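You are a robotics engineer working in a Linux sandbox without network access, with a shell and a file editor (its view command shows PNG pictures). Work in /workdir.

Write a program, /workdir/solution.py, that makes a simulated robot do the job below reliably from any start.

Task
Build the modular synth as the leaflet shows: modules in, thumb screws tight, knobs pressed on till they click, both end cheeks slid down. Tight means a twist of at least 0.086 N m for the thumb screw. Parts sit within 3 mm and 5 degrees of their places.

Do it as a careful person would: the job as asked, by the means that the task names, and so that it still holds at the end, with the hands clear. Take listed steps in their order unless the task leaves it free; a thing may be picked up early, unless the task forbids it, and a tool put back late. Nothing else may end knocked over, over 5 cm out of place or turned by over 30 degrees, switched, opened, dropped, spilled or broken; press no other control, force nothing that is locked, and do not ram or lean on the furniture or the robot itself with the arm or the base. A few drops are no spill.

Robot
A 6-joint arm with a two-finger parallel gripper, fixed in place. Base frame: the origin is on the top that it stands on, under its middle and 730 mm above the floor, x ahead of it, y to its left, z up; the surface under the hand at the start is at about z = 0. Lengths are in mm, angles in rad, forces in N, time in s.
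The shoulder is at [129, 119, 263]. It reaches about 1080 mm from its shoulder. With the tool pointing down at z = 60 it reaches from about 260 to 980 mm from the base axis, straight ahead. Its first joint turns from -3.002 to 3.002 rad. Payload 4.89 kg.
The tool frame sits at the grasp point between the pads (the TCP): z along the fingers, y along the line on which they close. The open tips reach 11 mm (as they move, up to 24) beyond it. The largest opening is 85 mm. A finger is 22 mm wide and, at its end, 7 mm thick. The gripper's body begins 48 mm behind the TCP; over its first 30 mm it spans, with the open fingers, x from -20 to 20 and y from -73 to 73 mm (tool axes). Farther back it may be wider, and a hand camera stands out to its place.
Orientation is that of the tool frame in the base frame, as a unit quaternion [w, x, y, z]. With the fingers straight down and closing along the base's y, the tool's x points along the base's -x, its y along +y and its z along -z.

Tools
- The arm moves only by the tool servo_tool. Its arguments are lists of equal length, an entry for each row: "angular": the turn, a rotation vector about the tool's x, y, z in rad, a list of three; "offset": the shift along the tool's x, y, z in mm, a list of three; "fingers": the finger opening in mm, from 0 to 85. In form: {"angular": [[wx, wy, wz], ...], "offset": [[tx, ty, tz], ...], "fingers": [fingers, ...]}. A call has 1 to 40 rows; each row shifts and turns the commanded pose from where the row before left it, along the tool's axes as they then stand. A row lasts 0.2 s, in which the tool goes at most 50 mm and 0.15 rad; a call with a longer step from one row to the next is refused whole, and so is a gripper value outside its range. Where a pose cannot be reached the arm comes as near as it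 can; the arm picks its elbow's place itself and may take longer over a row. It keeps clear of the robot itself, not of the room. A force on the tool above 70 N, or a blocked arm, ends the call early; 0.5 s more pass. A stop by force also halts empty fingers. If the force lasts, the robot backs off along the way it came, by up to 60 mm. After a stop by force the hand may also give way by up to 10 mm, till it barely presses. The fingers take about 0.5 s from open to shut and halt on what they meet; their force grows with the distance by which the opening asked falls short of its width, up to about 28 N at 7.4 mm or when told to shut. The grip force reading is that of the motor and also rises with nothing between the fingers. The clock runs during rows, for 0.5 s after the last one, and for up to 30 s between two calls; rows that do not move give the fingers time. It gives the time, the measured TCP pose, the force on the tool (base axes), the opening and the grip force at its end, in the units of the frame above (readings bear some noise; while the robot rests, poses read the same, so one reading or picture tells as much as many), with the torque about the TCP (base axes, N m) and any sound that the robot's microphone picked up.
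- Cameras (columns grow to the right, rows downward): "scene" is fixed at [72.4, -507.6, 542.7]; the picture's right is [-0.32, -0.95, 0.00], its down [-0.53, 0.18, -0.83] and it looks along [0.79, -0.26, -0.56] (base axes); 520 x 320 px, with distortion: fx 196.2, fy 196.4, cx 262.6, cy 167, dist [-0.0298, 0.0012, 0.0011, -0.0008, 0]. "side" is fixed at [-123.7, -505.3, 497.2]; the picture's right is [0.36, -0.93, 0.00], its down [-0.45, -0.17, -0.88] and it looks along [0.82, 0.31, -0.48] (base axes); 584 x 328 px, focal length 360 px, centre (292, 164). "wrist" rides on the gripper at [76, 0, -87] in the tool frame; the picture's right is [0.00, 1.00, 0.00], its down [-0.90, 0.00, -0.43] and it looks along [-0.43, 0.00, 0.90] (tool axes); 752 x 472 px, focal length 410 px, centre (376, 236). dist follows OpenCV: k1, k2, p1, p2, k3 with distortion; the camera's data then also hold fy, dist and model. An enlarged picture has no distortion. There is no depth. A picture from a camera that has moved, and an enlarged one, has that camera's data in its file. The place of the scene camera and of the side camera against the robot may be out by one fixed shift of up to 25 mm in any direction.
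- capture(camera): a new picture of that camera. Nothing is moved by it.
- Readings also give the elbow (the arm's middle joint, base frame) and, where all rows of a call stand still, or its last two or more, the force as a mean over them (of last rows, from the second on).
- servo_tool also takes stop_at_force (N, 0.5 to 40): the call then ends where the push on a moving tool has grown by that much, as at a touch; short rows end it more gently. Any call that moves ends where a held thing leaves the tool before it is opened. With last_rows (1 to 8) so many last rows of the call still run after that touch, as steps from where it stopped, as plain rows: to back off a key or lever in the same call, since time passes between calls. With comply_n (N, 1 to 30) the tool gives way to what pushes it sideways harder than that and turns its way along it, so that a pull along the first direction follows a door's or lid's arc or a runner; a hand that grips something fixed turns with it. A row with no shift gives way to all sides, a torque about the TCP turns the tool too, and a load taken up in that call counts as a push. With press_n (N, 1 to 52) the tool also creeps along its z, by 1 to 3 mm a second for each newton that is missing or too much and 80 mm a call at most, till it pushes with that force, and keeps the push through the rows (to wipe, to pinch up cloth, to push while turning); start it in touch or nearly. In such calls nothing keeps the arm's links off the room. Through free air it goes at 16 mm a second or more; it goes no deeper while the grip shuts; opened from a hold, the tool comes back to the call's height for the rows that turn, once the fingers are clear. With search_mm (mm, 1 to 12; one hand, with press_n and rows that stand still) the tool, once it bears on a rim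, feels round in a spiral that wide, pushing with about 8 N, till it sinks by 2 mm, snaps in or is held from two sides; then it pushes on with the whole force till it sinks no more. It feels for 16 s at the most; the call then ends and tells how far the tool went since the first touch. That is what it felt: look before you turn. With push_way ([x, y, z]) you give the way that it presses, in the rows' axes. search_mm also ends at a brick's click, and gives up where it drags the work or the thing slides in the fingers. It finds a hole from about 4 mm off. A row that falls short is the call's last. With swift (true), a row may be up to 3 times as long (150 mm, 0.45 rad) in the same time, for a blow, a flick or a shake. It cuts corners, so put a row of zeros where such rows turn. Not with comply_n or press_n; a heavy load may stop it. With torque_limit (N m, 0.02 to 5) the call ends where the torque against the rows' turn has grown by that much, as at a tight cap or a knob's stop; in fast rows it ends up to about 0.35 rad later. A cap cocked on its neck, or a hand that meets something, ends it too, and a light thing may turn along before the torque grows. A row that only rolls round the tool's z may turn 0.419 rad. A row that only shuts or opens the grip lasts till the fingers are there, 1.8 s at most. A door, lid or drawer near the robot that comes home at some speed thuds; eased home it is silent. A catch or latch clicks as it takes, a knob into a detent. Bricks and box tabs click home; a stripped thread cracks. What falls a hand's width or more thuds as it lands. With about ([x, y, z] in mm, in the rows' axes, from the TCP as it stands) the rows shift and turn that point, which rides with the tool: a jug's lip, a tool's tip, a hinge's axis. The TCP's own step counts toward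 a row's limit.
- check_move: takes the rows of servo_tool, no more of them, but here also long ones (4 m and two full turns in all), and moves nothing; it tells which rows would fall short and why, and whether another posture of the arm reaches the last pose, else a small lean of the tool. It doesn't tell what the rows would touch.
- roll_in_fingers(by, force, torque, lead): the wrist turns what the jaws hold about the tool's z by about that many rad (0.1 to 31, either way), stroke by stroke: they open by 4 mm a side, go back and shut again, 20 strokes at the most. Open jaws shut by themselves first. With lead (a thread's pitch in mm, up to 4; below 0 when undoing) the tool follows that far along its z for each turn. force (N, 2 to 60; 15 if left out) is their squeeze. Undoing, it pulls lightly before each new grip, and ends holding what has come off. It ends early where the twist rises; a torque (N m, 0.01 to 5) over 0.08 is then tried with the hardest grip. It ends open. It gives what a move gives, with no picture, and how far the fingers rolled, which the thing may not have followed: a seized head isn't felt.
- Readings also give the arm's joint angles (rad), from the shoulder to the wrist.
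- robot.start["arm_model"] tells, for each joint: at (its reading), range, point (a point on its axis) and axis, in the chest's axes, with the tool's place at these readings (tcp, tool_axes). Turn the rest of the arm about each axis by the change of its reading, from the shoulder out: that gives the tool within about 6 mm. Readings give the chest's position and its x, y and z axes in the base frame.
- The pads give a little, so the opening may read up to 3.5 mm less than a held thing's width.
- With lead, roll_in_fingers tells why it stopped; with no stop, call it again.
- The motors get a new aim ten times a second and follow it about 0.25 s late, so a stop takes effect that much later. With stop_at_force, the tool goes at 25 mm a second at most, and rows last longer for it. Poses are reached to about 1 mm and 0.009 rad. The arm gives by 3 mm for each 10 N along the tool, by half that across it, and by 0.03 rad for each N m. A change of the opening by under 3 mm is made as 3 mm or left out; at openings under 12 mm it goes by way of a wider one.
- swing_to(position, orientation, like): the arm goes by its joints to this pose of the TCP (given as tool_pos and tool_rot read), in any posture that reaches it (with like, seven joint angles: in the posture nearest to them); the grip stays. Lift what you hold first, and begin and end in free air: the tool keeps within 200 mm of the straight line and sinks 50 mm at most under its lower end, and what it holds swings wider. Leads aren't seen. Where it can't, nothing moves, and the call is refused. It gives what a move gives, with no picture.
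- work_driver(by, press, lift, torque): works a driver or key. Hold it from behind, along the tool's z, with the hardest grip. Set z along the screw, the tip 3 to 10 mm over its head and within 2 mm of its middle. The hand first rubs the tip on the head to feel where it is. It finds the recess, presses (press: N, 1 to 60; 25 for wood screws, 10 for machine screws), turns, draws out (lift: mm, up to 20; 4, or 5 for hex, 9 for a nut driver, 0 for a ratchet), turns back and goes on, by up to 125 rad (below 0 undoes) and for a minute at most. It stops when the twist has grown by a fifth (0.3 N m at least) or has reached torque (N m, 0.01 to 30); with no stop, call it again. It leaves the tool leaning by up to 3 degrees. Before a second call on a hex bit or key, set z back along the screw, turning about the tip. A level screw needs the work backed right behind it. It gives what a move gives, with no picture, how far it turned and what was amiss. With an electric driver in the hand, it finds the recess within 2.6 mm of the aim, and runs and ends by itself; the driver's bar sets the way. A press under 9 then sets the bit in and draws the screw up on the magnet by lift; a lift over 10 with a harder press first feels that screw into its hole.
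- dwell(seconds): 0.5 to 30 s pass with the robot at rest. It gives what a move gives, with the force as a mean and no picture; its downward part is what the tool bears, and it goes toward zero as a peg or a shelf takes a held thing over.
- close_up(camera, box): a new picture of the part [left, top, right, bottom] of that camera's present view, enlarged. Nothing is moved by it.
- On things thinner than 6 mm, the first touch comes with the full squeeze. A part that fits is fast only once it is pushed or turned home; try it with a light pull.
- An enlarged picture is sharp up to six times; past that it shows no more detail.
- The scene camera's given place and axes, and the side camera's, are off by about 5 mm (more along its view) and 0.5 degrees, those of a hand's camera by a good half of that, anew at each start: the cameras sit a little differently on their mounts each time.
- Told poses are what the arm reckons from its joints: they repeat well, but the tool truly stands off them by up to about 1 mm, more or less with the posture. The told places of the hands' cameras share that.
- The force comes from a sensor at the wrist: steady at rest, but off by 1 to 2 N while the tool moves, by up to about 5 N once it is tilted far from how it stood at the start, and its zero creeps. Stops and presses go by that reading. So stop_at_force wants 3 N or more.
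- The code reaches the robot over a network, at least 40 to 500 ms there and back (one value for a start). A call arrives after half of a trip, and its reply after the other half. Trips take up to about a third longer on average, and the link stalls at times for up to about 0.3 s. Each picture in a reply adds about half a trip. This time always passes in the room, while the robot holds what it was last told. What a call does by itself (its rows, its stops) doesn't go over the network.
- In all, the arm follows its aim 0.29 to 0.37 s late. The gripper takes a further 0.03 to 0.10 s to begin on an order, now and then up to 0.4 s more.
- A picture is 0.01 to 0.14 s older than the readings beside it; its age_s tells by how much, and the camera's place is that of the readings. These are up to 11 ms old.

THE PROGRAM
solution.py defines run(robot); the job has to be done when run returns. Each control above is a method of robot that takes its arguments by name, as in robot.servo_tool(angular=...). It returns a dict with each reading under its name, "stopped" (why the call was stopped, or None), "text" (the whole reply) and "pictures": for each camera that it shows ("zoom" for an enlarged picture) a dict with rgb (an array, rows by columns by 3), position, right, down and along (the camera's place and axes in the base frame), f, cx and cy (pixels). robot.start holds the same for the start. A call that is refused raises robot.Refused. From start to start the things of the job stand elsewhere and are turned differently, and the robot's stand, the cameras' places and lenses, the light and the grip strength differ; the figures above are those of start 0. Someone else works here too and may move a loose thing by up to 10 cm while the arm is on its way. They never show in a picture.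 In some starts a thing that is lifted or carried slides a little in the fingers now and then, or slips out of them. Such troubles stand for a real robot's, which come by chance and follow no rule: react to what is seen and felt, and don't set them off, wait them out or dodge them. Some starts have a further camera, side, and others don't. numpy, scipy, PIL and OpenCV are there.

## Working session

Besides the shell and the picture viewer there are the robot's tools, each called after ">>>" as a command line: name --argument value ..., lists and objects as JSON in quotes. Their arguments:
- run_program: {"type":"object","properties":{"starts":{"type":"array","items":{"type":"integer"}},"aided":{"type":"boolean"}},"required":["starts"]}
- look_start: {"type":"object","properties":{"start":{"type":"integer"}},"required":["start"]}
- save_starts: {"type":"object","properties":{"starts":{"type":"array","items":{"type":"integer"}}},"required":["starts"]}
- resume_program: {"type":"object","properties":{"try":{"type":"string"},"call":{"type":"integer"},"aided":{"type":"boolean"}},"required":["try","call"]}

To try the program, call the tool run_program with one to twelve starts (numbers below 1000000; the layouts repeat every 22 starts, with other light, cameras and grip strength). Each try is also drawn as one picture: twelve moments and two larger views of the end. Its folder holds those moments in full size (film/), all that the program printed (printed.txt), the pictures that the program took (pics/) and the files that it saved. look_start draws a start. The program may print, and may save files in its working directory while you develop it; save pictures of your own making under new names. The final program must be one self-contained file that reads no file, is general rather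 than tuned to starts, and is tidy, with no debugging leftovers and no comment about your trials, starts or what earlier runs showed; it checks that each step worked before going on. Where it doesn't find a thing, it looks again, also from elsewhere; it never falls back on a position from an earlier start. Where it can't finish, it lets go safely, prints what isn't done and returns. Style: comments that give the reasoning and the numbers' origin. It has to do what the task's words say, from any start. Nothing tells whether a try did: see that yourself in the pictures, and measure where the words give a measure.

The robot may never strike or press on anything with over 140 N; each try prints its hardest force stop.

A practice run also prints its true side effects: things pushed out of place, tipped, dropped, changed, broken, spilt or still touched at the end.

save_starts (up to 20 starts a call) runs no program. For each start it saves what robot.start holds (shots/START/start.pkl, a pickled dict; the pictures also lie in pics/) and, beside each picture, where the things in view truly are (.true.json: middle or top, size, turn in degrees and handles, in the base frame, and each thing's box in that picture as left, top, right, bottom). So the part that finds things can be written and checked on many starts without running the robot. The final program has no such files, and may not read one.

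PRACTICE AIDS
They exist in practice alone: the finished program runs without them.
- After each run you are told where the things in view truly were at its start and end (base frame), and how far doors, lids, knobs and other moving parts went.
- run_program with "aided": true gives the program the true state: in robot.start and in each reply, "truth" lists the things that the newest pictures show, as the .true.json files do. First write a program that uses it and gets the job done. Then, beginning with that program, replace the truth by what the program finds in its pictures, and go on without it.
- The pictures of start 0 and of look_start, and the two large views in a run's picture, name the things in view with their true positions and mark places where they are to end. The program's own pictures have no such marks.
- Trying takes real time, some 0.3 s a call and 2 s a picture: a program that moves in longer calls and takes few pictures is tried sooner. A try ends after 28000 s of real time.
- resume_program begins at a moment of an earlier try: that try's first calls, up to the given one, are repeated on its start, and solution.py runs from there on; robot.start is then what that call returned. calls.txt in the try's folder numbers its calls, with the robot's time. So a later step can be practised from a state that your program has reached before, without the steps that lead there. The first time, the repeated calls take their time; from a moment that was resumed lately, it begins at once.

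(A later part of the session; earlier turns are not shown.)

```bash
cd /workdir && cat src/30_fit.py src/40_survey.py
```

```text
# ------------------------------------------------------------------------------------------------
# Measuring: a shape's edges are laid on the edges in pictures
# ------------------------------------------------------------------------------------------------

class Lens:
    """What all pictures share: the camera's error on its mount, and the table's colour as it shows."""

    def __init__(self):
        self.error, self.table = np.eye(4), np.zeros(3)


class Picture:
    def __init__(self, data, lens, tool, opening):
        axes = Rotation.from_matrix(np.array([data["right"], data["down"], data["along"]]).T).as_matrix()
        self.told, self.lens, self.tool = pose(axes, data["position"]), lens, tool
        self.focal, self.centre = data["f"], np.array([data["cx"], data["cy"]])
        self.size = np.array(data["rgb"].shape[1::-1])
        # In logarithms, dim light and a colour cast are only offsets. The 10 tames the grain in black.
        self.shades = cv2.GaussianBlur(np.log(data["rgb"].astype(np.float32) + 10), (0, 0), 0.7)
        self.fingers = Thing("fingers", hand_at(round(opening)).fingers, tool)

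    @property
    def camera(self):
        return self.told @ self.lens.error

    @property
    def eye(self):
        return self.camera[:3, 3]

    def project(self, points):
        local = apply(inverse(self.camera), points)
        return self.centre + self.focal * local[..., :2] / np.maximum(local[..., 2:], 1e-3)

    def sample(self, points, image=None):
        """The image's values where the points show; NaN outside of it."""
        pixels = self.project(points).astype(np.float32) - 0.5    # OpenCV counts from pixel middles
        image = self.shades if image is None else image
        values = cv2.remap(image, pixels.reshape(len(pixels), -1, 2), None, cv2.INTER_LINEAR,
                           borderMode=cv2.BORDER_CONSTANT, borderValue=(np.nan,) * 4)
        return values.reshape(pixels.shape[:-1] + image.shape[2:])

    def tints(self):
        """Red over green, blue over green, and brightness."""
        mixing = np.array([[1, -1, 0], [0, -1, 1], [1 / 3] * 3], np.float32)
        return cv2.GaussianBlur(self.shades, (0, 0), 0.8) @ mixing.T

    def likeness(self, colour, points=None):
        """From 1 where a pixel, or a point, has the colour to 0 where it is well beyond its spread."""
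        tints = self.tints if points is None else self.sample(points, self.tints)
        middle, spread = np.float32(self.lens.table + colour[0]), np.float32(colour[1])
        return 1 / (1 + (((tints - middle) / spread) ** 2).sum(axis=-1) ** 3)

    def silhouette(self, thing, margin):
        """A mask of the pixels that a thing covers, grown by margin pixels."""
        mask = np.zeros(self.size[::-1], np.uint8)
        for index, half in enumerate(thing.shape.halves):
            points = apply(thing.frame, thing.shape.skin(index, min(half.max() / 2, 20)))
            points = points[(points - self.eye) @ self.camera[:3, 2] > 20]
            if len(points):
                cv2.fillConvexPoly(mask, cv2.convexHull(np.int32(self.project(points))), 1)
        return cv2.dilate(mask, np.ones((2 * margin + 1,) * 2, np.uint8)) > 0

    def shows(self, points, thing, others):
        """Which points on or near a thing are within the picture and not behind anything else."""
        pixels = self.project(points)
        seen = ((pixels > 3) & (pixels < self.size - 3)).all(axis=1)
        seen[seen] = ~self.fingers.hides(self.eye, points[seen], 0.6)
        seen[seen] = in_sight(self.eye, points[seen], thing, others)
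        return seen


def in_sight(eye, points, thing, others):
    seen, sight = np.ones(len(points), bool), unit(thing.middle - eye)
    for other in others:
        offset = other.middle - eye
        if offset @ offset - (offset @ sight) ** 2 < (other.shape.radius + thing.shape.radius) ** 2:
            seen[seen] = ~other.hides(eye, points[seen], -0.25)
    return seen


class Trace:
    """What one picture shows across each visible bit of a thing's edges, within reach mm of them."""

    def __init__(self, thing, picture, others, reach):
        points, along = thing.outline(picture.eye)
        across = np.cross(unit(points - picture.eye), along)
        keep = picture.shows(points, thing, others) & (np.linalg.norm(across, axis=1) > 0.25)
        self.picture, self.points, self.across = picture, points[keep], unit(across[keep])
        pixel = np.linalg.norm(thing.middle - picture.eye) / picture.focal
        # An edge is found to under a pixel; the shapes themselves are true to about 0.15 mm.
        self.noise = max(0.6 * pixel, 0.15)
        step = max(0.7 * pixel, 0.08)
        self.steps = np.arange(-int(reach / step) - 3, int(reach / step) + 4) * step
        self.peaks = self.places = np.zeros((0, len(self.steps)))
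        if keep.any():
            lines = self.points[:, None] + self.steps[:, None] * self.across[:, None]
            shades = np.mean([picture.sample(lines + pixel * aside * along[keep, None]) for aside in (-1.5, 0, 1.5)], 0)
            slope = np.nan_to_num(np.linalg.norm(np.gradient(shades, axis=1), axis=2)) * pixel / step
            before, after = np.roll(slope, 1, axis=1), np.roll(slope, -1, axis=1)
            is_peak = (slope > before) & (slope >= after)
            is_peak[:, [0, 1, -2, -1]] = False
            # Grain and soft shadows stay under 0.02 a pixel; the faintest true edges have about 0.04.
            self.peaks = is_peak * slope ** 4 / (slope ** 4 + 0.035 ** 4) * (1 - 0.3 / (1 + 8 * slope))
            self.places = self.steps + step * (after - before) / np.where(is_peak, 4 * slope - 2 * (before + after), np.inf)

    def score(self, moves, blur):
        """How much edge lies under the samples for each row of moves, which shifts each one across."""
        nearness = np.exp(-0.5 * ((self.steps[:, None] - self.steps) / max(blur, self.noise)) ** 2)
        spread = (self.peaks[:, None] * nearness).max(axis=2)
        index = np.rint((moves - self.steps[0]) / (self.steps[1] - self.steps[0])).astype(int)
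        inside = (index >= 0) & (index < len(self.steps))
        return (spread[np.arange(len(spread)), index * inside] * inside).sum(axis=1)

    def nearest(self, moves, blur):
        """For each sample, shifted across by its move: where the best edge near it is, and its weight."""
        weights = self.peaks * np.exp(-0.5 * ((self.places - moves[:, None]) / blur) ** 2)
        best = np.arange(len(weights)), weights.argmax(axis=1)
        return self.places[best], weights[best]


def twisted(frame, pivot, twist):
    """A pose shifted by twist[:3] and turned about the pivot by twist[3:], in the base's axes."""
    return shift(pivot + twist[:3]) @ turn(twist[3:]) @ shift(-pivot) @ frame


def twists_along(frame, shifts, turns):
    """Six twists: shifts along a frame's axes and turns about them, of the given sizes."""
    return np.kron(np.eye(2), frame[:3, :3].T) * np.r_[shifts, turns][:, None]


def settle(traces, slopes, start):
    """Least squares on the nearest edges, from start. Each unknown is expected within about 1."""
    unknowns = start
    for blur in (3.0, 2.5, 2.0, 1.5, 1.5):
        matrix, vector = np.eye(len(start)), np.zeros(len(start))
        for trace, slope in zip(traces, slopes):
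            places, weights = trace.nearest(slope @ unknowns, blur * trace.noise)
            # Neighbouring samples share their errors, so ten of them count as one.
            weighted = slope.T * weights / trace.noise ** 2 / 10
            matrix, vector = matrix + weighted @ slope, vector + weighted @ places
        unknowns = np.linalg.solve(matrix, vector)
    return unknowns


def borne_out(thing, pictures, others):
    """For each visible bit of a thing's edges, from 0 to 1: how clearly a picture shows it there."""
    traces = [Trace(thing, picture, others, 1.0) for picture in pictures]
    return np.concatenate([trace.nearest(np.zeros(len(trace.points)), 2 * trace.noise)[1] for trace in traces])


def support(thing, pictures, others):
    """About 0.6 to 0.9 where a thing is, under 0.3 where it is not or where little of it is visible."""
    weights = borne_out(thing, pictures, others)
    return weights.sum() / max(len(weights), 30)


def fit(thing, pictures, others, twists, pivot=None, reach=6.0):
    """The thing moved to where its edges match best.

    It may move along each of the twists by up to its length, which shifts edges by about reach.
    The first three are searched on a grid, coarse and then fine, and then all are settled.
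    """
    pivot, twists = thing.middle if pivot is None else pivot, np.array(twists)
    searched = min(3, len(twists))
    grid = np.stack(np.meshgrid(*[np.linspace(-1, 1, 13)] * searched), axis=-1).reshape(-1, searched)
    for scale in (1.0, 0.3, 0.0):
        traces = [Trace(thing, picture, others, max(1.6 * reach * scale, 1.5)) for picture in pictures]
        traces = [trace for trace in traces if len(trace.points)]
        if not traces:
            break
        slopes = [np.c_[trace.across, np.cross(trace.points - pivot, trace.across)] @ twists.T for trace in traces]
        unknowns = np.zeros(len(twists))
        if scale:
            scores = sum(trace.score(scale * grid @ slope[:, :searched].T, scale * reach / 7)
                         for trace, slope in zip(traces, slopes))
            # Among equal matches, the least move wins.
            unknowns[:searched] = scale * grid[np.argmax(scores * (1 - 0.02 * (grid ** 2).sum(axis=1)))]
        if scale < 1:
            unknowns = settle(traces, slopes, unknowns)
        thing = thing.at(twisted(thing.frame, pivot, unknowns @ twists))
    return thing


def fit_resting(thing, pictures, others, reach=6.0):
    """Fit a thing that can only slide and spin on what it rests on."""
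    twists = [[reach, 0, 0, 0, 0, 0], [0, reach, 0, 0, 0, 0]]
    if not thing.shape.flanks or abs(thing.frame[2, 2]) < 0.9:
        twists.append([0, 0, 0, 0, 0, min(reach / thing.shape.radius, 0.35)])
    return fit(thing, pictures, others, twists, reach=reach)


def calibrate(lens, skiff, pictures, others):
    """Find the camera's error on its mount from several views of the skiff, which is returned refitted.

    The error is the same in the camera's axes for all views, while the skiff's is the same in the
    base's axes; turning and tilting the hand between the views tells the two apart.
    """
    # Each view alone first: the skiff as it seems to stand there is where its edges are to be sought.
    seeming = [fit(skiff, [picture], others, twists_along(picture.camera, (8, 8, 12), (0.01,) * 3), reach=8)
               for picture in pictures]
    traces = [Trace(view, picture, others, 1.5) for view, picture in zip(seeming, pictures)]
    found = []
    for view, trace in zip(seeming, traces):
        places, weights = trace.nearest(np.zeros(len(trace.points)), 2 * trace.noise)
        into = inverse(trace.picture.camera)
        found.append((apply(inverse(view.frame), trace.points),
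                      apply(into, trace.points + places[:, None] * trace.across),
                      trace.across @ into[:3, :3].T, np.sqrt(weights / 10) / trace.noise))
    # The expected sizes: the task gives the camera's, and the table is within a millimetre of z = 0.
    sizes = np.array([4, 4, 4, 0.005, 0.005, 0.005, 20, 20, 0.5, 0.001, 0.001, 0.1])

    def poses(unknowns):
        values = unknowns * sizes
        return shift(values[:3]) @ turn(values[3:6]), twisted(skiff.frame, skiff.middle, values[6:])

    def misses(unknowns):
        error, frame = poses(unknowns)
        rows = [((apply(inverse(picture.told @ error) @ frame, model) - seen) * across).sum(axis=1) * weight
                for picture, (model, seen, across, weight) in zip(pictures, found)]
        return np.concatenate([*rows, unknowns])

    lens.error, frame = poses(optimize.least_squares(misses, np.zeros(12), loss="soft_l1").x)
    return skiff.at(frame)


# ------------------------------------------------------------------------------------------------
# Finding: colours, seen from several sides and laid on level maps, tell where to measure
# ------------------------------------------------------------------------------------------------

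# A colour is a middle and a spread of Picture.tints. Taken against the table's, the two hues stay
# within a few hundredths under any light; the brightness varies with shadow and gloss.
COLOURS = {
    "table": ((0.005, 0, -0.25), (0.06, 0.115, 1.1)),
    "strip": ((0.085, -0.09, 0), (0.05, 0.09, 0.7)),
    "oscillator": ((-0.13, 0.24, 0.4), (0.08, 0.12, 0.75)),
    "filter": ((-0.11, 0.22, -1.0), (0.1, 0.14, 0.55)),
    "envelope": ((-0.07, 0.07, 0.35), (0.05, 0.09, 0.5)),
    "amplifier": ((-0.72, 0.26, -0.5), (0.4, 0.2, 0.8)),
    "cheek": ((0.15, 0, -0.7), (0.1, 0.18, 0.7)),
    "screw": ((0.13, -0.85, -0.3), (0.25, 0.5, 1.3)),
    "red knob": ((0.8, 0.15, -0.4), (0.45, 0.3, 1.0)),
    "yellow knob": ((0.08, -0.85, -0.2), (0.25, 0.5, 1.3)),
    "blue knob": ((-0.52, 0.72, -0.3), (0.3, 0.35, 1.0)),
    "white knob": ((-0.1, 0.18, 0.25), (0.08, 0.13, 0.75)),
}

# The leaflet's order, bay by bay, with the knobs that match each module's rings.
MODULES = ("oscillator", "filter", "envelope", "amplifier")
KNOBS = ("red knob", "yellow knob", "blue knob", "white knob")

# The maps cover what the arm can reach in front of it and to its right, where the work is laid out.
CELL = 2.0
MAP_X, MAP_Y = np.arange(40, 1240, CELL), np.arange(-800, 200, CELL)


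def level(z, coarse=1):
    return np.stack(np.meshgrid(MAP_X[::coarse], MAP_Y[::coarse], [z]), axis=-1)[:, :, 0]


def matches(field, halves, count, is_round=False, yaws=None):
    """The best places for a patch that is high in the field and low round it: (score, x, y, yaw)."""
    size = int((np.hypot(*halves) + 14) / CELL)
    x, y = np.meshgrid(*[np.arange(-size, size + 1) * CELL] * 2)
    best, best_yaw = np.full(field.shape, -1.0, np.float32), np.zeros(field.shape)
    for yaw in [0.0] if is_round else np.arange(0, 180, 4) * DEG if yaws is None else yaws:
        along, across = x * np.cos(yaw) + y * np.sin(yaw), y * np.cos(yaw) - x * np.sin(yaw)
        beyond = np.hypot(x, y) - halves[0] if is_round else np.maximum(abs(along) - halves[0], abs(across) - halves[1])
        inside, around = beyond < 0, (beyond > 3) & (beyond < 11)
        score = cv2.filter2D(field, -1, inside / inside.sum() - around / around.sum(), borderType=cv2.BORDER_CONSTANT)
        best_yaw[score > best] = yaw
        best = np.maximum(best, score)
    found = []
    for _ in range(count):
        row, column = np.unravel_index(best.argmax(), best.shape)
        found.append((best[row, column], MAP_X[column], MAP_Y[row], best_yaw[row, column]))
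        cv2.circle(best, (column, row), int(max(0.7 * max(halves), 18) / CELL), -1, -1)
    return found


class Survey:
    """Pictures from high up. Pixels that are explained are struck out, so they cannot mislead."""

    def __init__(self, pictures):
        self.pictures = pictures
        self.open = [~picture.silhouette(picture.fingers, 4) for picture in pictures]
        self.wood = [picture.likeness(COLOURS["table"]) for picture in pictures]

    def strike(self, thing, margin=2):
        for picture, mask in zip(self.pictures, self.open):
            mask &= ~picture.silhouette(thing, margin)

    def votes(self, images, points):
        """For each point, the sum of the images over the open pixels that show it, and their number."""
        both = [np.nan_to_num(picture.sample(points, np.dstack([image * mask, mask]).astype(np.float32)))
                for picture, image, mask in zip(self.pictures, images, self.open)]
        return np.moveaxis(np.sum(both, axis=0), -1, 0)

    def field(self, name, z):
        """A map of the share of views that see a colour at height z. Only true heights line up."""
        images = [picture.likeness(COLOURS[name]) for picture in self.pictures] if name else [1 - wood for wood in self.wood]
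        yes, views = self.votes(images, level(z))
        return yes / (views + 0.3)


class Room:
    """What stands round the work: two walls, the leaflet, and whatever else is on the table."""

    def __init__(self, survey):
        yes, views = survey.votes(survey.wood, level(0))
        bare = ndimage.binary_opening(yes > 0.45 * views + 0.1, iterations=3)
        labels = ndimage.label(bare)[0]
        bare = labels == np.bincount(labels[bare]).argmax()
        # The table stands in a corner. The floor beside it is wooden too, but seems to end nearer.
        self.far = np.percentile(np.where(bare, MAP_X, -np.inf).max(axis=1)[bare.any(axis=1)], 75)
        self.side = np.percentile(np.where(bare.T, MAP_Y, np.inf).min(axis=1)[bare.any(axis=0)], 10)
        for picture, mask in zip(survey.pictures, survey.open):
            rays = np.dstack([*np.meshgrid(*[(np.arange(size) + 0.5 - centre) / picture.focal for size, centre
                                             in zip(picture.size, picture.centre)]), np.ones(mask.shape)]) @ picture.camera[:3, :3].T
            ground = picture.eye - rays * picture.eye[2] / np.minimum(rays[..., 2:], -1e-6)
            mask &= (ground[..., 0] < self.far - 3) & (ground[..., 1] > self.side + 3)
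        self.leaflet = self.find_leaflet(survey)
        self.bare, self.heights = bare, np.zeros(level(0, 3).shape[:2])

    def find_leaflet(self, survey):
        """The leaflet stands with its foot against the side wall. Its lower edge runs along x."""
        field = survey.field(None, 0) * (MAP_Y < self.side + LEAFLET_FOOT + 40)[:, None]
        _, x, y, _ = matches(field, (LEAFLET_HALF, LEAFLET_FOOT / 2), 1, yaws=[0.0])[0]
        leaflet = Thing("leaflet", LEAFLET, shift((x, self.side + LEAFLET_FOOT, 0)) @ turn(LEAFLET_LEAN * X))
        leaflet = fit(leaflet, survey.pictures, [], [[40, 0, 0, 0, 0, 0], [0, 20, 0, 0, 0, 0]], reach=30)
        survey.strike(leaflet, 4)
        survey.strike(Thing("foot", Shape([box(span(LEAFLET_HALF), (-LEAFLET_FOOT, 0), (0, 2))]), shift(leaflet.frame[:3, 3])), 4)
        return leaflet

    def note_clutter(self, survey):
        """Heights of what is left unexplained. Where any view sees the table through a place, it is empty."""
        standing = np.ones(self.heights.shape, bool)
        for z in [0, *range(10, 60, 10), *range(60, 281, 20)]:
            yes, views = survey.votes(survey.wood, level(z, 3))
            standing &= yes < 0.3
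            if z == 0:
                standing &= views > 0.9
                standing = ndimage.binary_opening(standing, np.ones((2, 2)))
            self.heights[standing] = z + 12
        self.heights = ndimage.maximum_filter(self.heights, 3)


def paint(thing, pictures, others):
    """How well a thing's silhouette agrees with the patch of its colour, from 0 to 1."""
    area = coloured = both = 0.0
    steps = np.linspace(-1, 1, 26) * (thing.shape.radius + 4)
    for picture in pictures:
        sight = unit(thing.middle - picture.eye)
        across = unit(np.cross(sight, picture.camera[:3, 1]))
        points = (thing.middle + steps[:, None, None] * across + steps[:, None] * np.cross(sight, across)).reshape(-1, 3)
        points = points[picture.shows(points, thing, others)]
        if len(points):
            behind = points + 2 * (points - picture.eye)
            inside = thing.hides(picture.eye, behind, 0)
            like = picture.likeness(COLOURS[thing.name], points) * thing.hides(picture.eye, behind, 6)
            area, coloured, both = area + inside.sum(), coloured + like.sum(), both + like[inside].sum()
    return both ** 2 / max(area * coloured, 100)


def merit(thing, pictures, others):
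    return support(thing, pictures, others) * paint(thing, pictures, others)


def turned_round(thing):
    return thing.at(thing.frame @ turn(np.pi * Z))


def lead_over(thing, rival, pictures, others):
    """By how many edge samples a pose beats a rival one. Chance bears out about 0.3 of any edge."""
    return (borne_out(thing, pictures, others) - 0.3).sum() - (borne_out(rival, pictures, others) - 0.3).sum()


def find_skiff(survey):
    """The skiff is the largest patch of anything but wood. Which end is which is left open."""
    found = []
    for _, x, y, yaw in matches(survey.field(None, 40) ** 3, (112, 69), 4):
        skiff = fit_resting(Thing("skiff", SKIFF, flat(x, y, yaw)), survey.pictures, [], reach=18)
        found.append((support(skiff, survey.pictures, []), skiff))
    return max(found, key=lambda pair: pair[0])


def hole_depth(skiff, pictures):
    """How much darker than the rail the holes show. The pins on the other rail are about as bright."""
    depths = []
    for picture, x in itertools.product(pictures, BAYS):
        shades = picture.sample(apply(skiff.frame, [(x + aside, HOLE_Y, RAIL_TOP) for aside in (0, -7, 7)]))
        depths.append(shades[1:].mean() - shades[0].mean())
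    return np.nanmedian(depths)


LYING = turn(np.pi / 2 * Y)


def small_poses(name, x, y, strip):
    """The ways in which a knob or a screw can rest with its bulk at x, y."""
    if name != "screw":
        return [Thing(name, KNOB, flat(x, y, 0))]
    frames = [flat(x, y, yaw, 8) @ LYING @ shift(-18 * Z) for yaw in np.arange(0, 360, 20) * DEG]
    if strip is not None:
        holes = [strip.frame @ shift((along, 0, STRIP_TOP - 10)) for along in STRIP_HOLES]
        frames += [hole for hole in holes if np.hypot(hole[0, 3] - x, hole[1, 3] - y) < 20]
    return [Thing(name, SCREW, frame) for frame in frames]


def best_of(guesses, pictures, others, reach, tries=3):
    """Fit the guesses whose colour agrees best, and return the best one with its merit."""
    guesses = sorted(guesses, key=lambda guess: -paint(guess, pictures, others))[:tries]
    fitted = [fit_resting(guess, pictures, others, reach) for guess in guesses]
    return max(((merit(thing, pictures, others), thing) for thing in fitted), key=lambda pair: pair[0])
```

```bash
cd /workdir && cat src/50_plan.py src/60_arm.py src/70_job.py
```

```text
# ------------------------------------------------------------------------------------------------
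# Planning: where the hand can go, and how it can hold a part both where it lies and where it belongs
# ------------------------------------------------------------------------------------------------

# Where each shape can be gripped: the middle of the grip, the axis of closing (None for any way
# across a round thing), the width, how far below that middle the pads may end, and a cost.
GRIPS = {
    MODULE: [((0, 0, 38), X, 12, (7,), 0.0), ((0, 0, 41), Y, 22, (9, 6), 0.8)],
    CHEEK: [((0, y, 49), X, 16, (8,), abs(y) / 40) for y in (0, -20, 20, -42, 42)],
    SCREW: [((0, 0, 21), None, 16, (7, 4), 0.0)],
    KNOB: [((0, 0, 10), None, 19, (6, 4), 0.0)],
}

# The robot's own base plate, and the space beside it that no camera has looked into.
STAND = Thing("stand", Shape([box((-200, 165), span(225), (0, 110)), box((-400, 70), (-900, 0), (0, 300))]), np.eye(4))

# Nothing loose is higher than the skiff with its knobs, 75 mm, wherever someone may have put it.
CLEAR_HEIGHT = 90.0

# A place for a part: its pose, how far above that the fingers let go, and the turns that do as well.
Place = collections.namedtuple("Place", "frame let_go spins")
Grasp = collections.namedtuple("Grasp", "tool hover lifted opening width held")


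class World:
    """All that is known to stand on the table, and the questions that a move has to ask of it."""

    def __init__(self, kinematics):
        self.kinematics = kinematics
        self.room = self.skiff = self.strip = None
        self.loose, self.filled = [], []

    def seated(self, seat):
        return Thing(seat.name, seat.shape, self.skiff.frame @ seat.frame)

    def things(self, but=None):
        known = [self.room and self.room.leaflet, self.skiff, self.strip, *self.loose]
        return [thing for thing in known if thing and thing is not but] + [
            self.seated(seat) for seat in self.filled if seat is not but]

    def arm_balls(self, joints):
        """The forearm and the wrist's two elbows, as balls: their middles and radii."""
        tool, elbow, end, across = self.kinematics.chain(joints)
        knee = end + self.kinematics.sideways * across
        wrist = tool[:3, 3] - self.kinematics.tool * tool[:3, 2]
        middles = [*np.linspace(elbow, end, 8)[2:], end - 25 * across, end + 60 * across, knee,
                   knee - 25 * unit(wrist - knee), wrist, wrist - 25 * tool[:3, 2]]
        return np.array(middles), np.full(len(middles), 62.0)

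    def spare(self, tool, opening, things, held=None):
        """By how much the arm, the hand and what it holds clear everything, up to 15 mm."""
        joints = self.kinematics.solve(tool)
        if joints is None:
            return -np.inf
        hand = hand_at(round(opening))
        points, room = apply(tool, hand.points), hand.room
        balls, radii = self.arm_balls(joints)
        least = min(15.0, (spatial.distance.cdist(balls[:7], points) - radii[:7, None]).min())
        if held is not None:
            points = np.vstack([points, apply(tool @ held.frame, held.shape.points)])
            room = np.r_[room, np.full(len(held.shape.points), 1.5)]
        least = min(least, (STAND.gap(points[points[:, 0] < 200]) - 5).min(initial=np.inf))
        if self.room:
            least = min(least, (points[:, 2] - self.room.height(points) - room).min())
        points, room = np.vstack([points, balls]), np.r_[room, radii]
        if self.room:
            walls = np.minimum(self.room.far - points[:, 0], points[:, 1] - self.room.side) - 3
            least = min(least, (np.minimum(walls, points[:, 2]) - room).min())
        low = points[:, 2] - room
        for thing in things:
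            middle = thing.middle
            near = low < middle[2] + thing.shape.radius + 15
            near[near] = np.linalg.norm(points[near] - middle, axis=1) < thing.shape.radius + room[near] + 15
            if least >= 0 and near.any():
                least = min(least, (thing.gap(points[near]) - room[near]).min())
        return least

    def spare_along(self, poses, opening, things, held=None):
        least = np.inf
        for tool in poses:
            least = min(least, self.spare(tool, opening, things, held))
            if least < 0:
                break
        return least

    def sweep(self, joints, goal, step):
        """Poses at most step mm apart that take the joints evenly to a goal."""
        target = self.kinematics.solve(goal)
        for count in itertools.count(max(1, int(distance(self.kinematics.chain(joints)[0], goal) / step))):
            poses = [self.kinematics.chain(between)[0] for between in np.linspace(joints, target, count + 1)]
            if all(distance(*pair) < step and np.linalg.norm(turn_between(*pair)) < 0.14 for pair in zip(poses, poses[1:])):
                return poses[1:-1] + [goal]

    def raised(self, tool, opening, held, height):
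        """The pose straight above, with all of the hand over a height; drawn in where reach demands."""
        lowest = apply(tool, hand_at(round(opening)).points)[:, 2].min()
        if held is not None:
            lowest = min(lowest, apply(tool @ held.frame, held.shape.points)[:, 2].min())
        for inward in (0, 15, 40, 80, 140):
            above = shift(max(height - lowest, 0) * Z - inward * unit(tool[:3, 3] * (1, 1, 0))) @ tool
            if self.kinematics.solve(above) is not None:
                return above
        return None

    def route(self, tool, joints, goal, opening, held):
        """Poses that lead up, across and down to a goal without touching anything."""
        things, hub = self.things(), shift((550, -180, 330)) @ downward(-0.4)
        if self.kinematics.solve(goal) is None:
            raise Trouble("a pose is out of reach")
        for height, by_way_of in itertools.product((CLEAR_HEIGHT, 170, 280), ([], [hub])):
            ends = [self.raised(end, opening, held, height) for end in (tool, goal)]
            if ends[0] is None or ends[1] is None:
                continue
            across, at = [], self.kinematics.solve(ends[0]) if distance(tool, ends[0]) > 1 else joints
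            for stop in [*by_way_of, ends[1]]:
                across, at = across + self.sweep(at, stop, 45), self.kinematics.solve(stop)
            up, down = straight(tool, ends[0], 30), straight(ends[1], goal, 22)
            halves = [between(*pair, 0.5) for pair in zip(across, across[1:])]
            if (self.spare_along(across[1:-1] + halves, opening, things, held) >= 4
                    and self.spare_along(up[:-1] + down[:-1], opening, things, held) >= 0):
                return up + across + down
        raise Trouble("there is no free way for the arm")

    def views(self, thing, away):
        """Free poses from which the camera sees a thing, clear above the fingertips, with their worth."""
        things, outward = self.things(), np.arctan2(thing.middle[1], thing.middle[0])
        others = [other for other in things if distance(other.frame, thing.frame) > 0.1]
        for aside, pitch in itertools.product(np.arange(-2.5, 2.6, 0.5), (0.05, -0.3, -0.6)):
            tool = shift(thing.middle) @ downward(outward + aside, pitch) @ shift(-CAMERA_AT - away * CLEAR_SIGHT)
            if self.spare(tool, 85, things) >= 10:
                eye = apply(tool, CAMERA_AT)
                seen = in_sight(eye, thing.outline(eye)[0], thing, others).mean()
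                yield tool, unit(thing.middle - eye), seen - 0.03 * abs(aside) + 0.05 * pitch

    def ways_to(self, place, held, width, things, enough=np.inf):
        """Tool poses that set a held thing in a place, with their spare room, the best first."""
        found = []
        for spin in place.spins:
            tool = shift(place.let_go * Z) @ place.frame @ turn(spin * Z) @ inverse(held.frame)
            if tool[2, 2] > -0.55:
                continue
            above = [shift(rise * Z) @ tool for rise in (0, 12, 35, 80)]
            spare = min(self.spare(tool, width, things), self.spare_along(above, width + LET_GO, things))
            if spare >= 0:
                # A wrist near the middle of its range leaves room to correct the aim.
                found.append((min(spare, 4) - 0.4 * abs(self.kinematics.solve(tool)[5]), tool))
                if len(found) >= enough:
                    break
        return [tool for _, tool in sorted(found, key=lambda pair: -pair[0])]

    def grasps(self, part):
        """The grasps that reach a part and lift it without touching anything else, the best first."""
        others, waiting = self.things(but=part), []
        for cost, tool, width, held in sorted(grips_on(part), key=lambda grip: grip[0]):
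            while waiting and waiting[0][0] <= cost:
                yield heapq.heappop(waiting)[2]
            if self.kinematics.solve(tool) is None:
                continue
            for extra in (16, 10, 6):
                spare = self.spare(tool, width + extra, others + [part])
                if spare >= 0:
                    break
            if spare < 0 or self.spare(tool, width, others) < 0:
                continue
            back = -tool[:3, 2]
            hover = next((shift(85 * way) @ tool for way in (unit(back + Z), back, Z) if self.spare_along(
                [shift(far * way) @ tool for far in (8, 20, 35, 55, 85)], width + extra, others + [part]) >= 0), None)
            lifted = next((shift(UNSEAT * Z + 70 * way) @ tool for way in (Z, unit(back + Z)) if self.spare_along(
                [shift(UNSEAT * Z + far * way) @ tool for far in (0, 15, 35, 70)], width, others, held) >= 0), None)
            if hover is not None and lifted is not None:
                cost += 0.02 * (16 - extra) + 0.1 * abs(self.kinematics.solve(tool)[5])
                heapq.heappush(waiting, (cost, id(tool), Grasp(tool, hover, lifted, width + extra, width, held)))
        yield from (grasp for _, _, grasp in sorted(waiting))

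    def direct_grasp(self, part, place):
        things = self.things(but=part)
        return next((grasp for grasp in itertools.islice(self.grasps(part), 40)
                     if self.ways_to(place, grasp.held, grasp.width, things, enough=1)), None)

    def free_spots(self, but):
        """Bare places on the table with the most room round them, where the arm works easily."""
        points = level(5, 10).reshape(-1, 3)
        # Wood farther than this from the side wall may be the floor: the table is 800 mm deep.
        bare = self.room.bare.copy()
        bare[MAP_Y > self.room.side + 780] = False
        for thing in self.room.explained:
            bare |= thing.gap(level(thing.middle[2]).reshape(-1, 3)).reshape(bare.shape) < 15
        room = np.minimum(CELL * ndimage.distance_transform_edt(bare)[::10, ::10].ravel(), 130)
        for thing in self.things(but):
            room = np.minimum(room, thing.gap(points))
        worth = room - 0.15 * np.abs(np.hypot(points[:, 0], points[:, 1]) - 620)
        spots = []
        for index in np.argsort(-worth)[:300]:
            if all(np.linalg.norm(points[index, :2] - spot[:2]) > 70 for spot in spots):
                spots.append(np.r_[points[index, :2], room[index]])
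        return spots[:4]

    def stopovers(self, part, place):
        """Places on the table from which a part can be taken straight to its own place."""
        rest = shift(8 * Z) @ LYING @ shift(-12 * Z) if part.shape is SCREW else np.eye(4)
        turns = [0.0] if part.shape is KNOB else np.array([0, 1, -1, 2, -2, 3, -3, 4]) * np.pi / 4
        spins = np.arange(12) * np.pi / 6 if part.shape.flanks else [0.0]
        loose, self.loose = self.loose, [thing for thing in self.loose if thing is not part]
        found = []
        for (x, y, room), yaw in itertools.product(self.free_spots(part), turns):
            frame = flat(x, y, np.pi + np.arctan2(y, x) + yaw) @ rest
            if room > part.shape.radius + 5 and len(found) < 8 and self.direct_grasp(part.at(frame), place):
                found.append(Place(frame, 1.0, spins))
        self.loose = loose
        return found


CAMERA_AT = np.array([76.3, 0.0, -87.0])
# The line of sight through row 170 of the wrist picture, in tool axes; the fingertips stay below row 290.
CLEAR_SIGHT = np.array([-np.sin(0.285), 0.0, np.cos(0.285)])
# A screw stands 10 mm deep in the strip, so every lift begins straight up.
UNSEAT = 13.0
# The fingers let go by opening this much more than the part's width.
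LET_GO = 8.0


def between(first, second, share):
    moved = first @ turn(share * turn_between(first, second))
    moved[:3, 3] += share * (second[:3, 3] - first[:3, 3])
    return moved


def straight(first, second, step):
    """Poses along a straight line, without the first one; none if the two are the same."""
    rows = max(distance(first, second) / step, np.linalg.norm(turn_between(first, second)) / 0.12)
    count = int(np.ceil(rows - 1e-6))
    return [between(first, second, (index + 1) / count) for index in range(count)]


def grips_on(part):
    """Every way to close the fingers on a resting part: (cost, tool pose, width, the part in the tool)."""
    axes = part.frame[:3, :3]
    # Where reach runs out, a flat-sided part may be gripped askew: it swings round to the pads.
    askew = [(0, 0)] if part.shape.flanks else list(itertools.product((0, 10, -10, 20, -20), (0, 7, -7, 14, -14)))
    for middle, axis, width, depths, cost in GRIPS[part.shape]:
        middle = apply(part.frame, middle)
        if axis is None and abs(axes[2, 2]) > 0.9:
            yaws = np.arange(24) * np.pi / 12
        else:
            across = np.cross(axes[:, 2], Z) if axis is None else axes @ axis
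            if abs(across[2]) > 0.3:
                continue
            yaws = np.arctan2(across[1], across[0]) + np.array([-0.5, 0.5]) * np.pi
        lying_screw = part.shape is SCREW and len(yaws) == 2
        for yaw, pitch, depth in itertools.product(yaws, np.array([0, 12, -12, 24, -24, 35, -35, 45, -45, 54, -54]) * DEG, depths):
            # The pad's lowest corner ends depth under the grip's middle, and at the middle's height
            # the pad reaches equally far ahead of it and behind it.
            slope, ahead = abs(pitch) + 1e-6, heading(yaw) * (1 if pitch <= 0 else -1)
            behind = depth * np.tan(slope)
            centring = (min(depth / np.tan(slope), 2 * PAD_HALF / np.cos(slope) - behind) - behind) / 2
            tips = middle + (PAD_HALF * np.cos(slope) - centring) * ahead + (PAD_HALF * np.sin(slope) - depth) * Z
            square = shift(tips) @ downward(yaw, pitch) @ shift(-tip_depth(width) * Z)
            held = part.at(inverse(square) @ part.frame)
            price = cost + 0.1 * (depths[0] - depth) + 0.3 * max(pitch, 0) + abs(pitch + 0.8 * lying_screw)
            for swivel, roll in askew if np.hypot(*middle[:2]) > 880 else [(0, 0)]:
                rise = (width / 2 + 10) * abs(roll) * DEG / 2
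                tool = twisted(square, middle, np.r_[rise * Z, roll * DEG * heading(yaw)])
                yield price + (abs(swivel) + 2 * abs(roll)) / 15, twisted(tool, middle, np.r_[0, 0, 0, swivel * DEG * Z]), width, held


# ------------------------------------------------------------------------------------------------
# The arm: moves, the gripper and the wrist camera
# ------------------------------------------------------------------------------------------------

class Slipped(Trouble):
    """The fingers no longer hold what they held."""


class Arm:
    def __init__(self, robot):
        self.robot, self.reading, self.lens = robot, robot.start, Lens()
        self.opening = min(self.width, 85.0)
        # What the fingers hold, as a thing in the tool frame, and how wide it was when they closed.
        self.held, self.held_width = None, 0.0
        self.heard = []

    @property
    def tool(self):
        w, x, y, z = self.reading["tool_rot"]
        return pose(Rotation.from_quat([x, y, z, w]).as_matrix(), self.reading["tool_pos"])

    @property
    def joints(self):
        return np.delete(self.reading["joint angles"], 2)

    @property
    def width(self):
        return self.reading["gripper_width"]

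    @property
    def carried(self):
        return self.held.at(self.tool @ self.held.frame)

    def call(self, name, **arguments):
        try:
            self.reading = getattr(self.robot, name)(**arguments)
        except self.robot.Refused as refusal:
            raise Trouble(f"{name} was refused: {refusal}") from refusal
        self.heard += [row for row in self.reading["text"].splitlines() if row.startswith("heard")]
        if self.held is not None and self.width < self.held_width - 4:
            name, self.held = self.held.name, None
            raise Slipped(f"the {name} left the fingers")
        return self.reading["stopped"]

    def follow(self, poses, touch=None):
        """Go through the poses. With touch, stop where the push grows by that many N and say if it did."""
        poses = [self.tool, *poses]
        for first in range(0, len(poses) - 1, 40):
            pairs = list(zip(poses[first:first + 40], poses[first + 1:]))
            stopped = self.call(
                "servo_tool", angular=[turn_between(*pair).tolist() for pair in pairs],
                offset=[(inverse(here) @ there)[:3, 3].tolist() for here, there in pairs],
                fingers=[float(self.opening)] * len(pairs), **({"stop_at_force": touch} if touch else {}))
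            if stopped and touch:
                return True
            if stopped:
                raise Trouble(f"a move was stopped: {stopped}")
        if distance(self.tool, poses[-1]) > 8:
            raise Trouble("a move fell short")
        return False

    def line(self, goal, step=20.0, touch=None):
        return self.follow(straight(self.tool, goal, step), touch)

    def settle(self, goal, point=(0, 0, 0), within=0.35):
        """Poses are reached to about 1 mm. Nudging brings a point of the tool closer, in plan, than that."""
        for _ in range(4):
            if np.linalg.norm((apply(self.tool, point) - apply(goal, point))[:2]) < within:
                break
            self.line(goal)

    def set_fingers(self, opening):
        self.opening = opening
        self.follow([self.tool] * 3)

    def picture(self, thing=None, margin=10.0):
        """A new wrist picture: the whole view, or enlarged so that a thing and a margin round it fill it."""
        if thing is None:
            return Picture(self.robot.capture(camera="wrist")["pictures"]["wrist"], self.lens, self.tool, self.width)
        start = self.robot.start["pictures"]["wrist"]
        size = np.array(start["rgb"].shape[1::-1])
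        camera = self.tool @ self.camera_in_tool @ self.lens.error
        local = apply(inverse(camera) @ thing.frame, thing.shape.points)
        depth = np.maximum(local[:, 2:], 30)
        low, high = (np.clip(pick(size / 2 + start["f"] * (local[:, :2] + side * margin) / depth, axis=0), 0, size)
                     for pick, side in ((np.min, -1), (np.max, 1)))
        # Enlarging shows more detail up to six times.
        half = size / 2 * max(((high - low) / size).max(), 1 / 5.5)
        middle = np.clip((low + high) / 2, half, size - half)
        frame = np.rint(np.r_[middle - half, middle + half]).astype(int).tolist()
        data = self.robot.close_up(camera="wrist", box=frame)["pictures"]["zoom"]
        return Picture(data, self.lens, self.tool, self.width)

    def camera_in_tool(self):
        start = Arm(self.robot)
        return inverse(start.tool) @ Picture(self.robot.start["pictures"]["wrist"], self.lens, start.tool, 85).told


# ------------------------------------------------------------------------------------------------
# The job
# ------------------------------------------------------------------------------------------------

class Seat:
    """Where a part ends, in the skiff's frame.

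    host is the seat of the module that it goes into, if any. meets is how far above its end the part
    first reaches what it fits into, and let_go how far above it the fingers must be able to take it.
    """

    def __init__(self, label, name, shape, frame, host, meets, let_go):
        self.label, self.name, self.shape, self.frame = label, name, shape, frame
        self.host, self.meets, self.let_go = host, meets, let_go


def list_seats():
    """The leaflet's steps in their order."""
    sunk = RAIL_TOP - (PANEL_TOP - PANEL_THICK)
    panel = RAIL_TOP + PANEL_THICK
    # A module's can has to pass between the rails; the front pins stand 7 mm higher.
    modules = [Seat(f"{name} module", name, MODULE, flat(x, 0, 0, sunk), None, 59 - sunk, 0)
               for name, x in zip(MODULES, BAYS)]
    # A tight screw's collar lies on the panel. It stands by itself once its tip is 2 mm into the rail.
    screws = [Seat(f"thumb screw of the {module.name}", "screw", SCREW, flat(x, HOLE_Y, 0, panel - 10), module, 10, 5.8)
              for module, x in zip(modules, BAYS)]
    # A knob clicks home just above the nut, 11.5 mm down the shaft.
    knobs = [Seat(f"{row} {name}", name, KNOB, flat(x, y, 0, panel + 3.5), module, 11.5, 0)
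             for name, module, x in zip(KNOBS, modules, BAYS) for row, y in (("rear", SHAFT_Y), ("front", -SHAFT_Y))]
    # A cheek ends on the floor plate. The inner finger cannot follow it below the panels.
    cheeks = [Seat(f"{end} cheek", "cheek", CHEEK, flat(side * (RAIL_END + CHEEK_HALF + 0.3), 0, yaw, FLOOR_TOP),
                   None, panel - FLOOR_TOP, 13) for end, side, yaw in (("left", -1, np.pi), ("right", 1, 0))]
    return modules + screws + knobs + cheeks


# Camera places (x, y, z) and pitches for an overview: two rows along the table, above the leaflet's top.
STATIONS = ((250, -130, 480, 0.2), (430, -130, 480, 0.2), (610, -130, 480, 0.2), (790, -100, 410, -0.1),
            (750, -400, 410, -0.1), (600, -400, 480, 0.2), (420, -400, 480, 0.2), (240, -400, 480, 0.2))

# Misses that the aim is corrected by in turn, when a part lands beside its hole (mm, in the seat's axes).
PROBES = ((0, 0), (0, 0), (1, 0), (-1, 0), (0, 1), (0, -1), (1.3, 1.3), (-1.3, -1.3), (1.3, -1.3), (-1.3, 1.3))


class Lost(Trouble):
    """A thing is not where it was last seen."""


class Builder:
    def __init__(self, robot):
        self.arm, self.world = Arm(robot), World(Kinematics(robot.start))
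        self.seats, self.finished = list_seats(), []
        self.surveys, self.calibrated = 0, False
        self.checked, self.false_leads = [], []

    # ---- moving and looking ----

    def travel(self, goal, opening=None):
        arm = self.arm
        if opening is not None:
            arm.opening = opening
        width = arm.held_width if arm.held else max(arm.width, arm.opening)
        # The still row lets the arm, which lags by a third of a second, come to rest before a picture.
        arm.follow(self.world.route(arm.tool, arm.joints, goal, width, arm.held) + [goal])

    def look_at(self, thing, liking=lambda sight: 0.0, away=280.0):
        views = list(self.world.views(thing, away)) or list(self.world.views(thing, away + 90))
        if not views:
            raise Trouble(f"there is no place to look at the {thing.name} from")
        self.travel(max(views, key=lambda view: view[2] + liking(view[1]))[0], 85.0)
        return self.arm.picture(thing, margin=14)

    def overview(self):
        """Pictures of the whole table. Each new round is taken from other places than the one before."""
        arm, world, pictures = self.arm, self.world, []
        if world.room is None:
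            arm.line(shift(max(380 - arm.tool[2, 3], 0) * Z) @ arm.tool, 40)
        aside, yaw = ((0, 0), 0), ((25, 50), -0.3), ((25, -25), -0.5), ((-25, 20), 0.25)[:0] or ((-20, 20), 0.2)
        return pictures
```

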